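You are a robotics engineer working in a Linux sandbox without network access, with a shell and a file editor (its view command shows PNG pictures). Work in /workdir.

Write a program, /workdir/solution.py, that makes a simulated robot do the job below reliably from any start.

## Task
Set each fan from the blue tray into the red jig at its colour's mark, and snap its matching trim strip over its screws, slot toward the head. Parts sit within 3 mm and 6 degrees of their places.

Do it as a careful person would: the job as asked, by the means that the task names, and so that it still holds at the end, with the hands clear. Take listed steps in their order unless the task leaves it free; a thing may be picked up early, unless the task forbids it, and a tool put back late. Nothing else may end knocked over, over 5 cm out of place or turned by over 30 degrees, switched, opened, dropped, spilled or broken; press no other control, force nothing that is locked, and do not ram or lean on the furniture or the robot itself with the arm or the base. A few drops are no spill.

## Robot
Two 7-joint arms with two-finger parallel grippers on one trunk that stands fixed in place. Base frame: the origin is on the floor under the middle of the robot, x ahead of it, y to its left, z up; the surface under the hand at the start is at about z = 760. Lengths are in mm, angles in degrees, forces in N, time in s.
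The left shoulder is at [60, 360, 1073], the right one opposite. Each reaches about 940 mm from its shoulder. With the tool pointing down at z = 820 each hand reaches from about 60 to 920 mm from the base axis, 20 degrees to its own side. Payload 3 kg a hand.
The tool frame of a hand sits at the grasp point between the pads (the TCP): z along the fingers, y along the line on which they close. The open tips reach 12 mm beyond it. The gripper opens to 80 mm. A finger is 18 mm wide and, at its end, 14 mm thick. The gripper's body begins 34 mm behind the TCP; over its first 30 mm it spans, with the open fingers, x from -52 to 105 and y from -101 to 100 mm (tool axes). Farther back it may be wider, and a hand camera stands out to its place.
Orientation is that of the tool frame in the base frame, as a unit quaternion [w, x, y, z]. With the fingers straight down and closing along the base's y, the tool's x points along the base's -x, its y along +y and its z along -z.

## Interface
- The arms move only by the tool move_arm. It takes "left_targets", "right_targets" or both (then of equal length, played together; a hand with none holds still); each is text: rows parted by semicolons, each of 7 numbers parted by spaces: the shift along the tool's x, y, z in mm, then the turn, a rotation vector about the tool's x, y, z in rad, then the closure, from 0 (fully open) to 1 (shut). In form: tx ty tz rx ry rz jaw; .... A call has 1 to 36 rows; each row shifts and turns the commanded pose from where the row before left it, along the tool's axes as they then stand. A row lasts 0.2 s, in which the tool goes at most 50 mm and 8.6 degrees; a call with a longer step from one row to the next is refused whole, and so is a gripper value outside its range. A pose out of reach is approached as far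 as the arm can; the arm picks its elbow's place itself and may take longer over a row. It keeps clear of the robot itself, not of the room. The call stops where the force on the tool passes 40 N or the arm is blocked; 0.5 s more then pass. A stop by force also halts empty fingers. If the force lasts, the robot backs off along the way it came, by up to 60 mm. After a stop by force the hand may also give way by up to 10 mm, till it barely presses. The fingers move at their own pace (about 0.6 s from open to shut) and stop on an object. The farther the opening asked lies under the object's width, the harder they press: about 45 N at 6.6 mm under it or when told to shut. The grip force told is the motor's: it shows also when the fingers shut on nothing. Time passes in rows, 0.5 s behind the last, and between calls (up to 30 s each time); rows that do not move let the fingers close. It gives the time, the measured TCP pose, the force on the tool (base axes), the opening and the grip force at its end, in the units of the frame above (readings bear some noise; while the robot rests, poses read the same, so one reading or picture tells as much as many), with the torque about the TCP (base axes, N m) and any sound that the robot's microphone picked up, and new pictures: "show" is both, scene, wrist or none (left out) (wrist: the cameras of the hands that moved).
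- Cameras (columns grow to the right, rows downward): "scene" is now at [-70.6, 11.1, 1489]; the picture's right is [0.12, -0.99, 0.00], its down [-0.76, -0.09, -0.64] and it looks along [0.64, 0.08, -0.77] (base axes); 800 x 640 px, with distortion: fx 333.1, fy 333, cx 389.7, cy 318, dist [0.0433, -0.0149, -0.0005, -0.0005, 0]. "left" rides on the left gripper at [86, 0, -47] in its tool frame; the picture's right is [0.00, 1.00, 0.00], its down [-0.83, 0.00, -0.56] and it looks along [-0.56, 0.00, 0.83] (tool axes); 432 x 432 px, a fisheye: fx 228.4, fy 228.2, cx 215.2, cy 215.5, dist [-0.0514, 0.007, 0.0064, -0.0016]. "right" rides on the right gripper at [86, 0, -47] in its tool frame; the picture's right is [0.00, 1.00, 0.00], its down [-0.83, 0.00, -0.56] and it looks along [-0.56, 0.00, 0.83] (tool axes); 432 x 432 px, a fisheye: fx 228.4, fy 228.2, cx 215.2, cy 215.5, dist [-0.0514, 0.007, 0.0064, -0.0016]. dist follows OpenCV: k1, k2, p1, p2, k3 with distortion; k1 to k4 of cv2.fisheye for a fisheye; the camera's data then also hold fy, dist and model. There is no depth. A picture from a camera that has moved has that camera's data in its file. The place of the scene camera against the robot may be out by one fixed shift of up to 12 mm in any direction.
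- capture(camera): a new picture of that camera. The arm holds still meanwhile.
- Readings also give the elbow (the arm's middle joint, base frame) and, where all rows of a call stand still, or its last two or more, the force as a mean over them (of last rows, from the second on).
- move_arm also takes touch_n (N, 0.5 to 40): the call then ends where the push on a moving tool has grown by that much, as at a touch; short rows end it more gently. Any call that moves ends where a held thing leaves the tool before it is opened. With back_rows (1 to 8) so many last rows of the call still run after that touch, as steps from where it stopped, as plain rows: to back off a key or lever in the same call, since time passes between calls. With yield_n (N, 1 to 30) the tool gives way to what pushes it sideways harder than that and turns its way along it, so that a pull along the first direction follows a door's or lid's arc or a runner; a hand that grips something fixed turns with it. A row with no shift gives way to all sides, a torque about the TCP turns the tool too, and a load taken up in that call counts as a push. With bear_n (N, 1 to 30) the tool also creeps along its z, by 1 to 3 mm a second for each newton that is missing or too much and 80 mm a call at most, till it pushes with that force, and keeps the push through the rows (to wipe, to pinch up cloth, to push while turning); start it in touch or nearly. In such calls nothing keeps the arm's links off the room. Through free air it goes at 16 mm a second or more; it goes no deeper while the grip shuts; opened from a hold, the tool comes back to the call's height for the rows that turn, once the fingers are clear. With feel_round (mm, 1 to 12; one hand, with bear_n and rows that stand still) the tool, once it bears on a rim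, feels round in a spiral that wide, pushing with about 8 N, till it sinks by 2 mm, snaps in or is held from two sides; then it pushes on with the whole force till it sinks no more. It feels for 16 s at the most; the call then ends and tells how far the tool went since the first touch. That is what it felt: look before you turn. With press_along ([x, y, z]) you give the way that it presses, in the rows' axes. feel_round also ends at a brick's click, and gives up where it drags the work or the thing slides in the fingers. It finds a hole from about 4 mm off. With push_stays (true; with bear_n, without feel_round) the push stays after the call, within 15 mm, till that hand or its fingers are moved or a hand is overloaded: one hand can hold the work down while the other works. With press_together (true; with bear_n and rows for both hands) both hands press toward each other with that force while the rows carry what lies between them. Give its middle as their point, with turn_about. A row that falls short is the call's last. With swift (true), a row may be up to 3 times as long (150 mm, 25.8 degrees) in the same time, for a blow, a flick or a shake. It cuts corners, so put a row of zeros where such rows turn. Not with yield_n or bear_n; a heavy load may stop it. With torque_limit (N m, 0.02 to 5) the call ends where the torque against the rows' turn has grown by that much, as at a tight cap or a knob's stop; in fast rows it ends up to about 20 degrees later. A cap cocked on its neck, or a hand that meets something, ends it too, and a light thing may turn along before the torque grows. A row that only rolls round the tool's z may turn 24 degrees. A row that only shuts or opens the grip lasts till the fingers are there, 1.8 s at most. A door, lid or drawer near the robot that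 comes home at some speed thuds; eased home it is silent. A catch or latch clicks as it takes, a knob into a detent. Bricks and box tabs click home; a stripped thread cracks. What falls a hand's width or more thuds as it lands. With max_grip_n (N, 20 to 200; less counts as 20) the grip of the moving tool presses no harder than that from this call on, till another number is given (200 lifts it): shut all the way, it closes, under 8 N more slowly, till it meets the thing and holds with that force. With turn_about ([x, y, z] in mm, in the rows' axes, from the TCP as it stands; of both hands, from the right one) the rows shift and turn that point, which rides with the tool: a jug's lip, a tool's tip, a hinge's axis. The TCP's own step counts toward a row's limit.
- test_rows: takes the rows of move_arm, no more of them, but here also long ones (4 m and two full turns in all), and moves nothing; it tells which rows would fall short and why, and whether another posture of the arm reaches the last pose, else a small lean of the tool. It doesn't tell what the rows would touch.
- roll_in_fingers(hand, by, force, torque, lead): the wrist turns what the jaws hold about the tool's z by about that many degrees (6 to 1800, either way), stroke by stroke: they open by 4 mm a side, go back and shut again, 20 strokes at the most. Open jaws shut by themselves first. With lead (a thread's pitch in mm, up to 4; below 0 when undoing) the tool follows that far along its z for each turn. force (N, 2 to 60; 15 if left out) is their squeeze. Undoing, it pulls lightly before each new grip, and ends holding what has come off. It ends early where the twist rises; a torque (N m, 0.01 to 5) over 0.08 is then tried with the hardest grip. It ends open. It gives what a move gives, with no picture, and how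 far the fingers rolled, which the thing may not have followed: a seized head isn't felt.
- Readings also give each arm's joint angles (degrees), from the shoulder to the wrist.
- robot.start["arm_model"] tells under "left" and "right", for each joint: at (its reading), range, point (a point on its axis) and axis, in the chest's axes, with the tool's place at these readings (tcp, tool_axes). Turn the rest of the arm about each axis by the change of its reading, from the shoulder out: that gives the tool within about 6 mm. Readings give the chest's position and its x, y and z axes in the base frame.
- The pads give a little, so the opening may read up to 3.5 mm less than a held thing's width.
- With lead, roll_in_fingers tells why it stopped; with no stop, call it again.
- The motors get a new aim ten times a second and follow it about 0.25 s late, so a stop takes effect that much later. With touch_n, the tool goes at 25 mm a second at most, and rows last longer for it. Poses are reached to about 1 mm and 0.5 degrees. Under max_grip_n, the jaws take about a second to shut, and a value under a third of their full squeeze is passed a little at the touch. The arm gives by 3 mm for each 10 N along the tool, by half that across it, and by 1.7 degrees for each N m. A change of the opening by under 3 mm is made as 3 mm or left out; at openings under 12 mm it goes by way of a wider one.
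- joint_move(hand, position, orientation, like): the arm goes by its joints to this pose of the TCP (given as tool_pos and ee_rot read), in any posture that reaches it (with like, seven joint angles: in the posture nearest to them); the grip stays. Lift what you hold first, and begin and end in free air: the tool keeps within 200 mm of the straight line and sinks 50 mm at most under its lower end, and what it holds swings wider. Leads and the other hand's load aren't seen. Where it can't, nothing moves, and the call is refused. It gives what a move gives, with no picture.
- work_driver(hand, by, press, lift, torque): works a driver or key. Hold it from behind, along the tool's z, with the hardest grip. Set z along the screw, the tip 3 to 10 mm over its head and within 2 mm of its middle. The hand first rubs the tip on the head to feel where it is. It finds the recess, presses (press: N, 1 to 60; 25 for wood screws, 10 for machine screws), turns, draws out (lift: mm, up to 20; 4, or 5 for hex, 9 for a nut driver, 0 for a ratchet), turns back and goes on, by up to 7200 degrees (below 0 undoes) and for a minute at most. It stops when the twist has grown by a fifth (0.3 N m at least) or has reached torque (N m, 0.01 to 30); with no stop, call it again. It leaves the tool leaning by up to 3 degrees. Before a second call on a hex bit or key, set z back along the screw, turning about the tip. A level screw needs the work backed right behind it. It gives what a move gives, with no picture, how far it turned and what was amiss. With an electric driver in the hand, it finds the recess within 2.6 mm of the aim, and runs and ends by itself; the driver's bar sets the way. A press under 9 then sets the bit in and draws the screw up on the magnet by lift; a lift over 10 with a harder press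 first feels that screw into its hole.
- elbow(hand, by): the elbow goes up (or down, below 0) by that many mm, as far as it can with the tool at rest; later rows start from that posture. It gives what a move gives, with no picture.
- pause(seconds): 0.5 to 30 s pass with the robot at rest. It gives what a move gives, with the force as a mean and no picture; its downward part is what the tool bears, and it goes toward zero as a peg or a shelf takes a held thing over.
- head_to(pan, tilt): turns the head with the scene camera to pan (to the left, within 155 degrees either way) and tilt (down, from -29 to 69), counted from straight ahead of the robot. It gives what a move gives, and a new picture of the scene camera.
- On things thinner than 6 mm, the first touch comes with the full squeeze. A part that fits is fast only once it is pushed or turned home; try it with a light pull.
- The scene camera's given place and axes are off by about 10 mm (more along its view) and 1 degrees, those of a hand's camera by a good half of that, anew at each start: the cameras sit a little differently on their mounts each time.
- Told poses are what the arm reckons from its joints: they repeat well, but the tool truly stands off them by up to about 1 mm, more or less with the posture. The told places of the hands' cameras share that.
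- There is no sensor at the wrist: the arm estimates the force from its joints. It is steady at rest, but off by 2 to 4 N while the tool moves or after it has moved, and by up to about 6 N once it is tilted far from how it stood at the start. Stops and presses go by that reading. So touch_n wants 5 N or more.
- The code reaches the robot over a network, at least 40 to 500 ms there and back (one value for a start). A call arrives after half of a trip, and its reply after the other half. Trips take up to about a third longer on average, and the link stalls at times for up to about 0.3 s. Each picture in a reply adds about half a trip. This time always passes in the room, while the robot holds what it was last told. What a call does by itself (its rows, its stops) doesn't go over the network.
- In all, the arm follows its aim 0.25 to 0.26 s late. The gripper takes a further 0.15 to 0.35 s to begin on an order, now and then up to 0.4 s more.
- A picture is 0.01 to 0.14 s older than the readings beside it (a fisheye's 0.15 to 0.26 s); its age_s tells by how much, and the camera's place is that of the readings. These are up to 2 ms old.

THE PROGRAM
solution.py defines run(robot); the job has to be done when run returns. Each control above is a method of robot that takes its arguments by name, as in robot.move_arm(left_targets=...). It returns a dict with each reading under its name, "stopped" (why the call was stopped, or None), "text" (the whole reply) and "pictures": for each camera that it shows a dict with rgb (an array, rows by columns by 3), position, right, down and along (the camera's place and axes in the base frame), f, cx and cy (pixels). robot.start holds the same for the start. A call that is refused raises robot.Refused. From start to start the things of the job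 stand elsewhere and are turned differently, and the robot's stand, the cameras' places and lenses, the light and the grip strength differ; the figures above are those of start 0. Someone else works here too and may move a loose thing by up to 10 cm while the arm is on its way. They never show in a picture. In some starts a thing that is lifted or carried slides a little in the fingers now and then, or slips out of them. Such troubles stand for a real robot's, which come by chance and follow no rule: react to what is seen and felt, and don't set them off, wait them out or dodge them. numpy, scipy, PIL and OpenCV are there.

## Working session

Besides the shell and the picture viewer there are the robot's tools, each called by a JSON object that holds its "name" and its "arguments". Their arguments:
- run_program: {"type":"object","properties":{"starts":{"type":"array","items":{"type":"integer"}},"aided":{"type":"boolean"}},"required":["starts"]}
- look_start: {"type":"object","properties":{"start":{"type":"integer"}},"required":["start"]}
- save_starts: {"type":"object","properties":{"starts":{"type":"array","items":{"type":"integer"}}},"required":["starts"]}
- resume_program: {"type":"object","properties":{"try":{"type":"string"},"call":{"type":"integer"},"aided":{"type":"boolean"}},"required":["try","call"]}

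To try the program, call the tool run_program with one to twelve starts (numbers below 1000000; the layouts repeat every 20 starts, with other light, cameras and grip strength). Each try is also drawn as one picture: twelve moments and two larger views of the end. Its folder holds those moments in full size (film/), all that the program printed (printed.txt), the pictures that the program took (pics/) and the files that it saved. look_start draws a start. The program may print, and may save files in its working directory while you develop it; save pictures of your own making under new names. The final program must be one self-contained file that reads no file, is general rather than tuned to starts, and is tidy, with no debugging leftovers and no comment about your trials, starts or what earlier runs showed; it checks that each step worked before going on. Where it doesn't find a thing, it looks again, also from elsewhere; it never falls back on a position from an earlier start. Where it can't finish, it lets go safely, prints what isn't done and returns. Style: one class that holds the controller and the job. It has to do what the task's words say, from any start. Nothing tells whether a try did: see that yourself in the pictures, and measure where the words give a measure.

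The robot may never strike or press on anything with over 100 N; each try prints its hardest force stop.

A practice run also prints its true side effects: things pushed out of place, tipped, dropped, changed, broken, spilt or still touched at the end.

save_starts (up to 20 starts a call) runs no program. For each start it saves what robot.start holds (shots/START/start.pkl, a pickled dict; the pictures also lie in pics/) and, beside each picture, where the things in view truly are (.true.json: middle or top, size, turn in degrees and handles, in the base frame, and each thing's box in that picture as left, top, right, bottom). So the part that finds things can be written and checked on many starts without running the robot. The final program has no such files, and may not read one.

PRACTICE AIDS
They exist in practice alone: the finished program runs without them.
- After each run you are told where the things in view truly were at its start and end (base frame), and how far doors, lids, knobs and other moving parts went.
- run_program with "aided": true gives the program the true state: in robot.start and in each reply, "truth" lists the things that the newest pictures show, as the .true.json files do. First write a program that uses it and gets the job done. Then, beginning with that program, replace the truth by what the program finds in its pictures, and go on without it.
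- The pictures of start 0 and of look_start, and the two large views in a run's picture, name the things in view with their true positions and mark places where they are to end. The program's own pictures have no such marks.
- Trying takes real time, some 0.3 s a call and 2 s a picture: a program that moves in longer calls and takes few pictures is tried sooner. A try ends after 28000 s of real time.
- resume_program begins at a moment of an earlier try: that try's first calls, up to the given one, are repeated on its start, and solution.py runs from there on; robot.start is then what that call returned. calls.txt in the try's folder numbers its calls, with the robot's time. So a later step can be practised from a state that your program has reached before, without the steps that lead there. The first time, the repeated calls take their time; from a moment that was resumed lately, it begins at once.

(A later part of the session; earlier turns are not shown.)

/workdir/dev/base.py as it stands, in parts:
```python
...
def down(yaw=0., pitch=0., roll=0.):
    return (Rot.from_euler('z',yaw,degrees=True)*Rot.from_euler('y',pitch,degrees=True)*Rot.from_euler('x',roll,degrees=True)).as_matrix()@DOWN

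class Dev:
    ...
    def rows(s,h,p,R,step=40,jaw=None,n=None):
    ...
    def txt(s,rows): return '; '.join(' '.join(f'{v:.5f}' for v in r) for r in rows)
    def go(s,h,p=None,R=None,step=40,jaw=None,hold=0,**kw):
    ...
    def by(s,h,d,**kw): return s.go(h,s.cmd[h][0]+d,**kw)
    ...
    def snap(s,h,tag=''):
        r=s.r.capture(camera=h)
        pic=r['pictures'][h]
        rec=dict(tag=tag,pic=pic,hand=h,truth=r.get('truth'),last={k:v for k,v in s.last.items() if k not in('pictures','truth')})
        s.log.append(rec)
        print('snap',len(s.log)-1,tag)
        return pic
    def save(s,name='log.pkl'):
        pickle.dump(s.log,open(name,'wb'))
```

View /workdir/view/a.png

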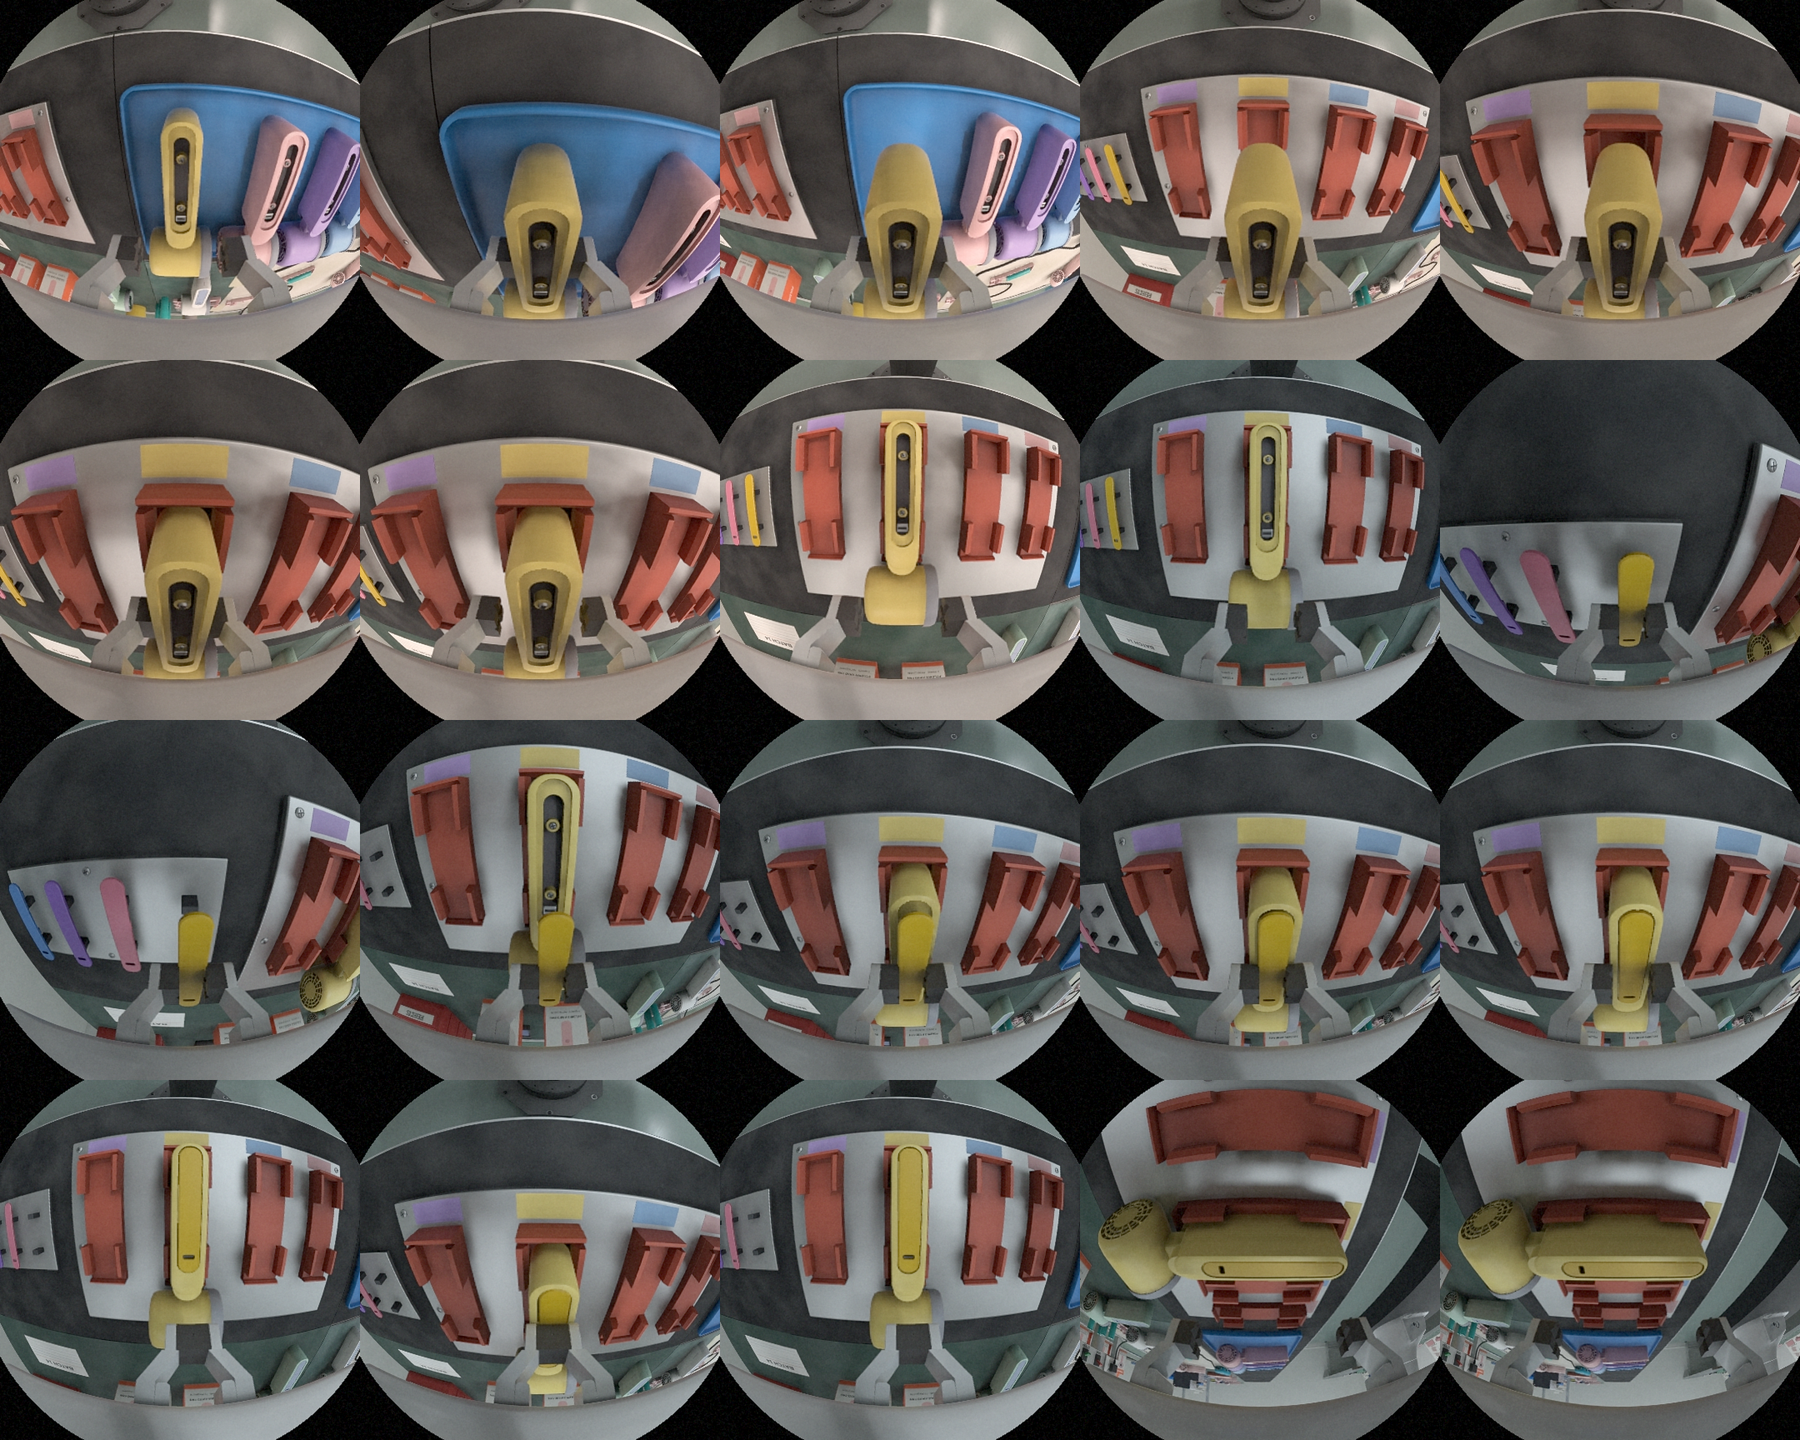

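```bash
cd /workdir; cat > dev/collect.py <<'EOF'
def run(robot):
    d=Dev(robot)
    try: job(d)
    finally: d.save()
def job(d):
    T={t['name']:t for t in d.r.start['truth']}
    J=np.array(T['yellow trim strip']['centre'])+[8,209,0]; J[2]=766
    d.log.append(dict(J=J,start={k:v for k,v in d.r.start.items()}))
    for h,s in (('left',1),('right',-1)):
        o='right' if s==1 else 'left'
        d.go(o,(430,-s*380,1020),down(0))
        d.go(h,J+[0,s*30,260],down(0))
        for p,yaw in (((10,0,170),0),((0,0,120),70*s),((10,110*s,130),0),((0,0,120),-70*s),((72,76*s,50),0)):
            d.go(h,J+p,down(yaw),hold=1,jaw=1); d.snap(h,'cal')
        d.go(h,J+[72,76*s,20]); d.go(h,J+[72,76*s,5],step=1,touch_n=5); d.snap(h,'touch')
        d.by(h,[0,0,120])
        if s==1:
            c=np.array(T['fan tray']['centre'])
            d.go(h,c+[0,0,220],jaw=0.45,hold=1); d.snap(h,'tray')
            for n in ('blue','pink'):
                c=np.array(T[n+' tray fan']['centre'])
                d.go(h,c+[10,0,70],hold=1); d.snap(h,'fan '+n)
            d.by(h,[0,0,100])
            for dx in (-19,30):
                p0,R0=d.cmd[h]
                r=d.r.test_rows(left_targets=d.txt(d.rows(h,J+[dx,-114,37],down(0),n=1)))
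                print({k:v for k,v in r.items() if k!='truth'})
        else:
            d.go(h,J+[0,-275,170],jaw=0.67,hold=1); d.snap(h,'holder')
            d.go(h,J+[30,-209,70],hold=1); d.snap(h,'strip')
EOF
cat dev/base.py dev/collect.py > solution.py
```

```text
(no output)
```

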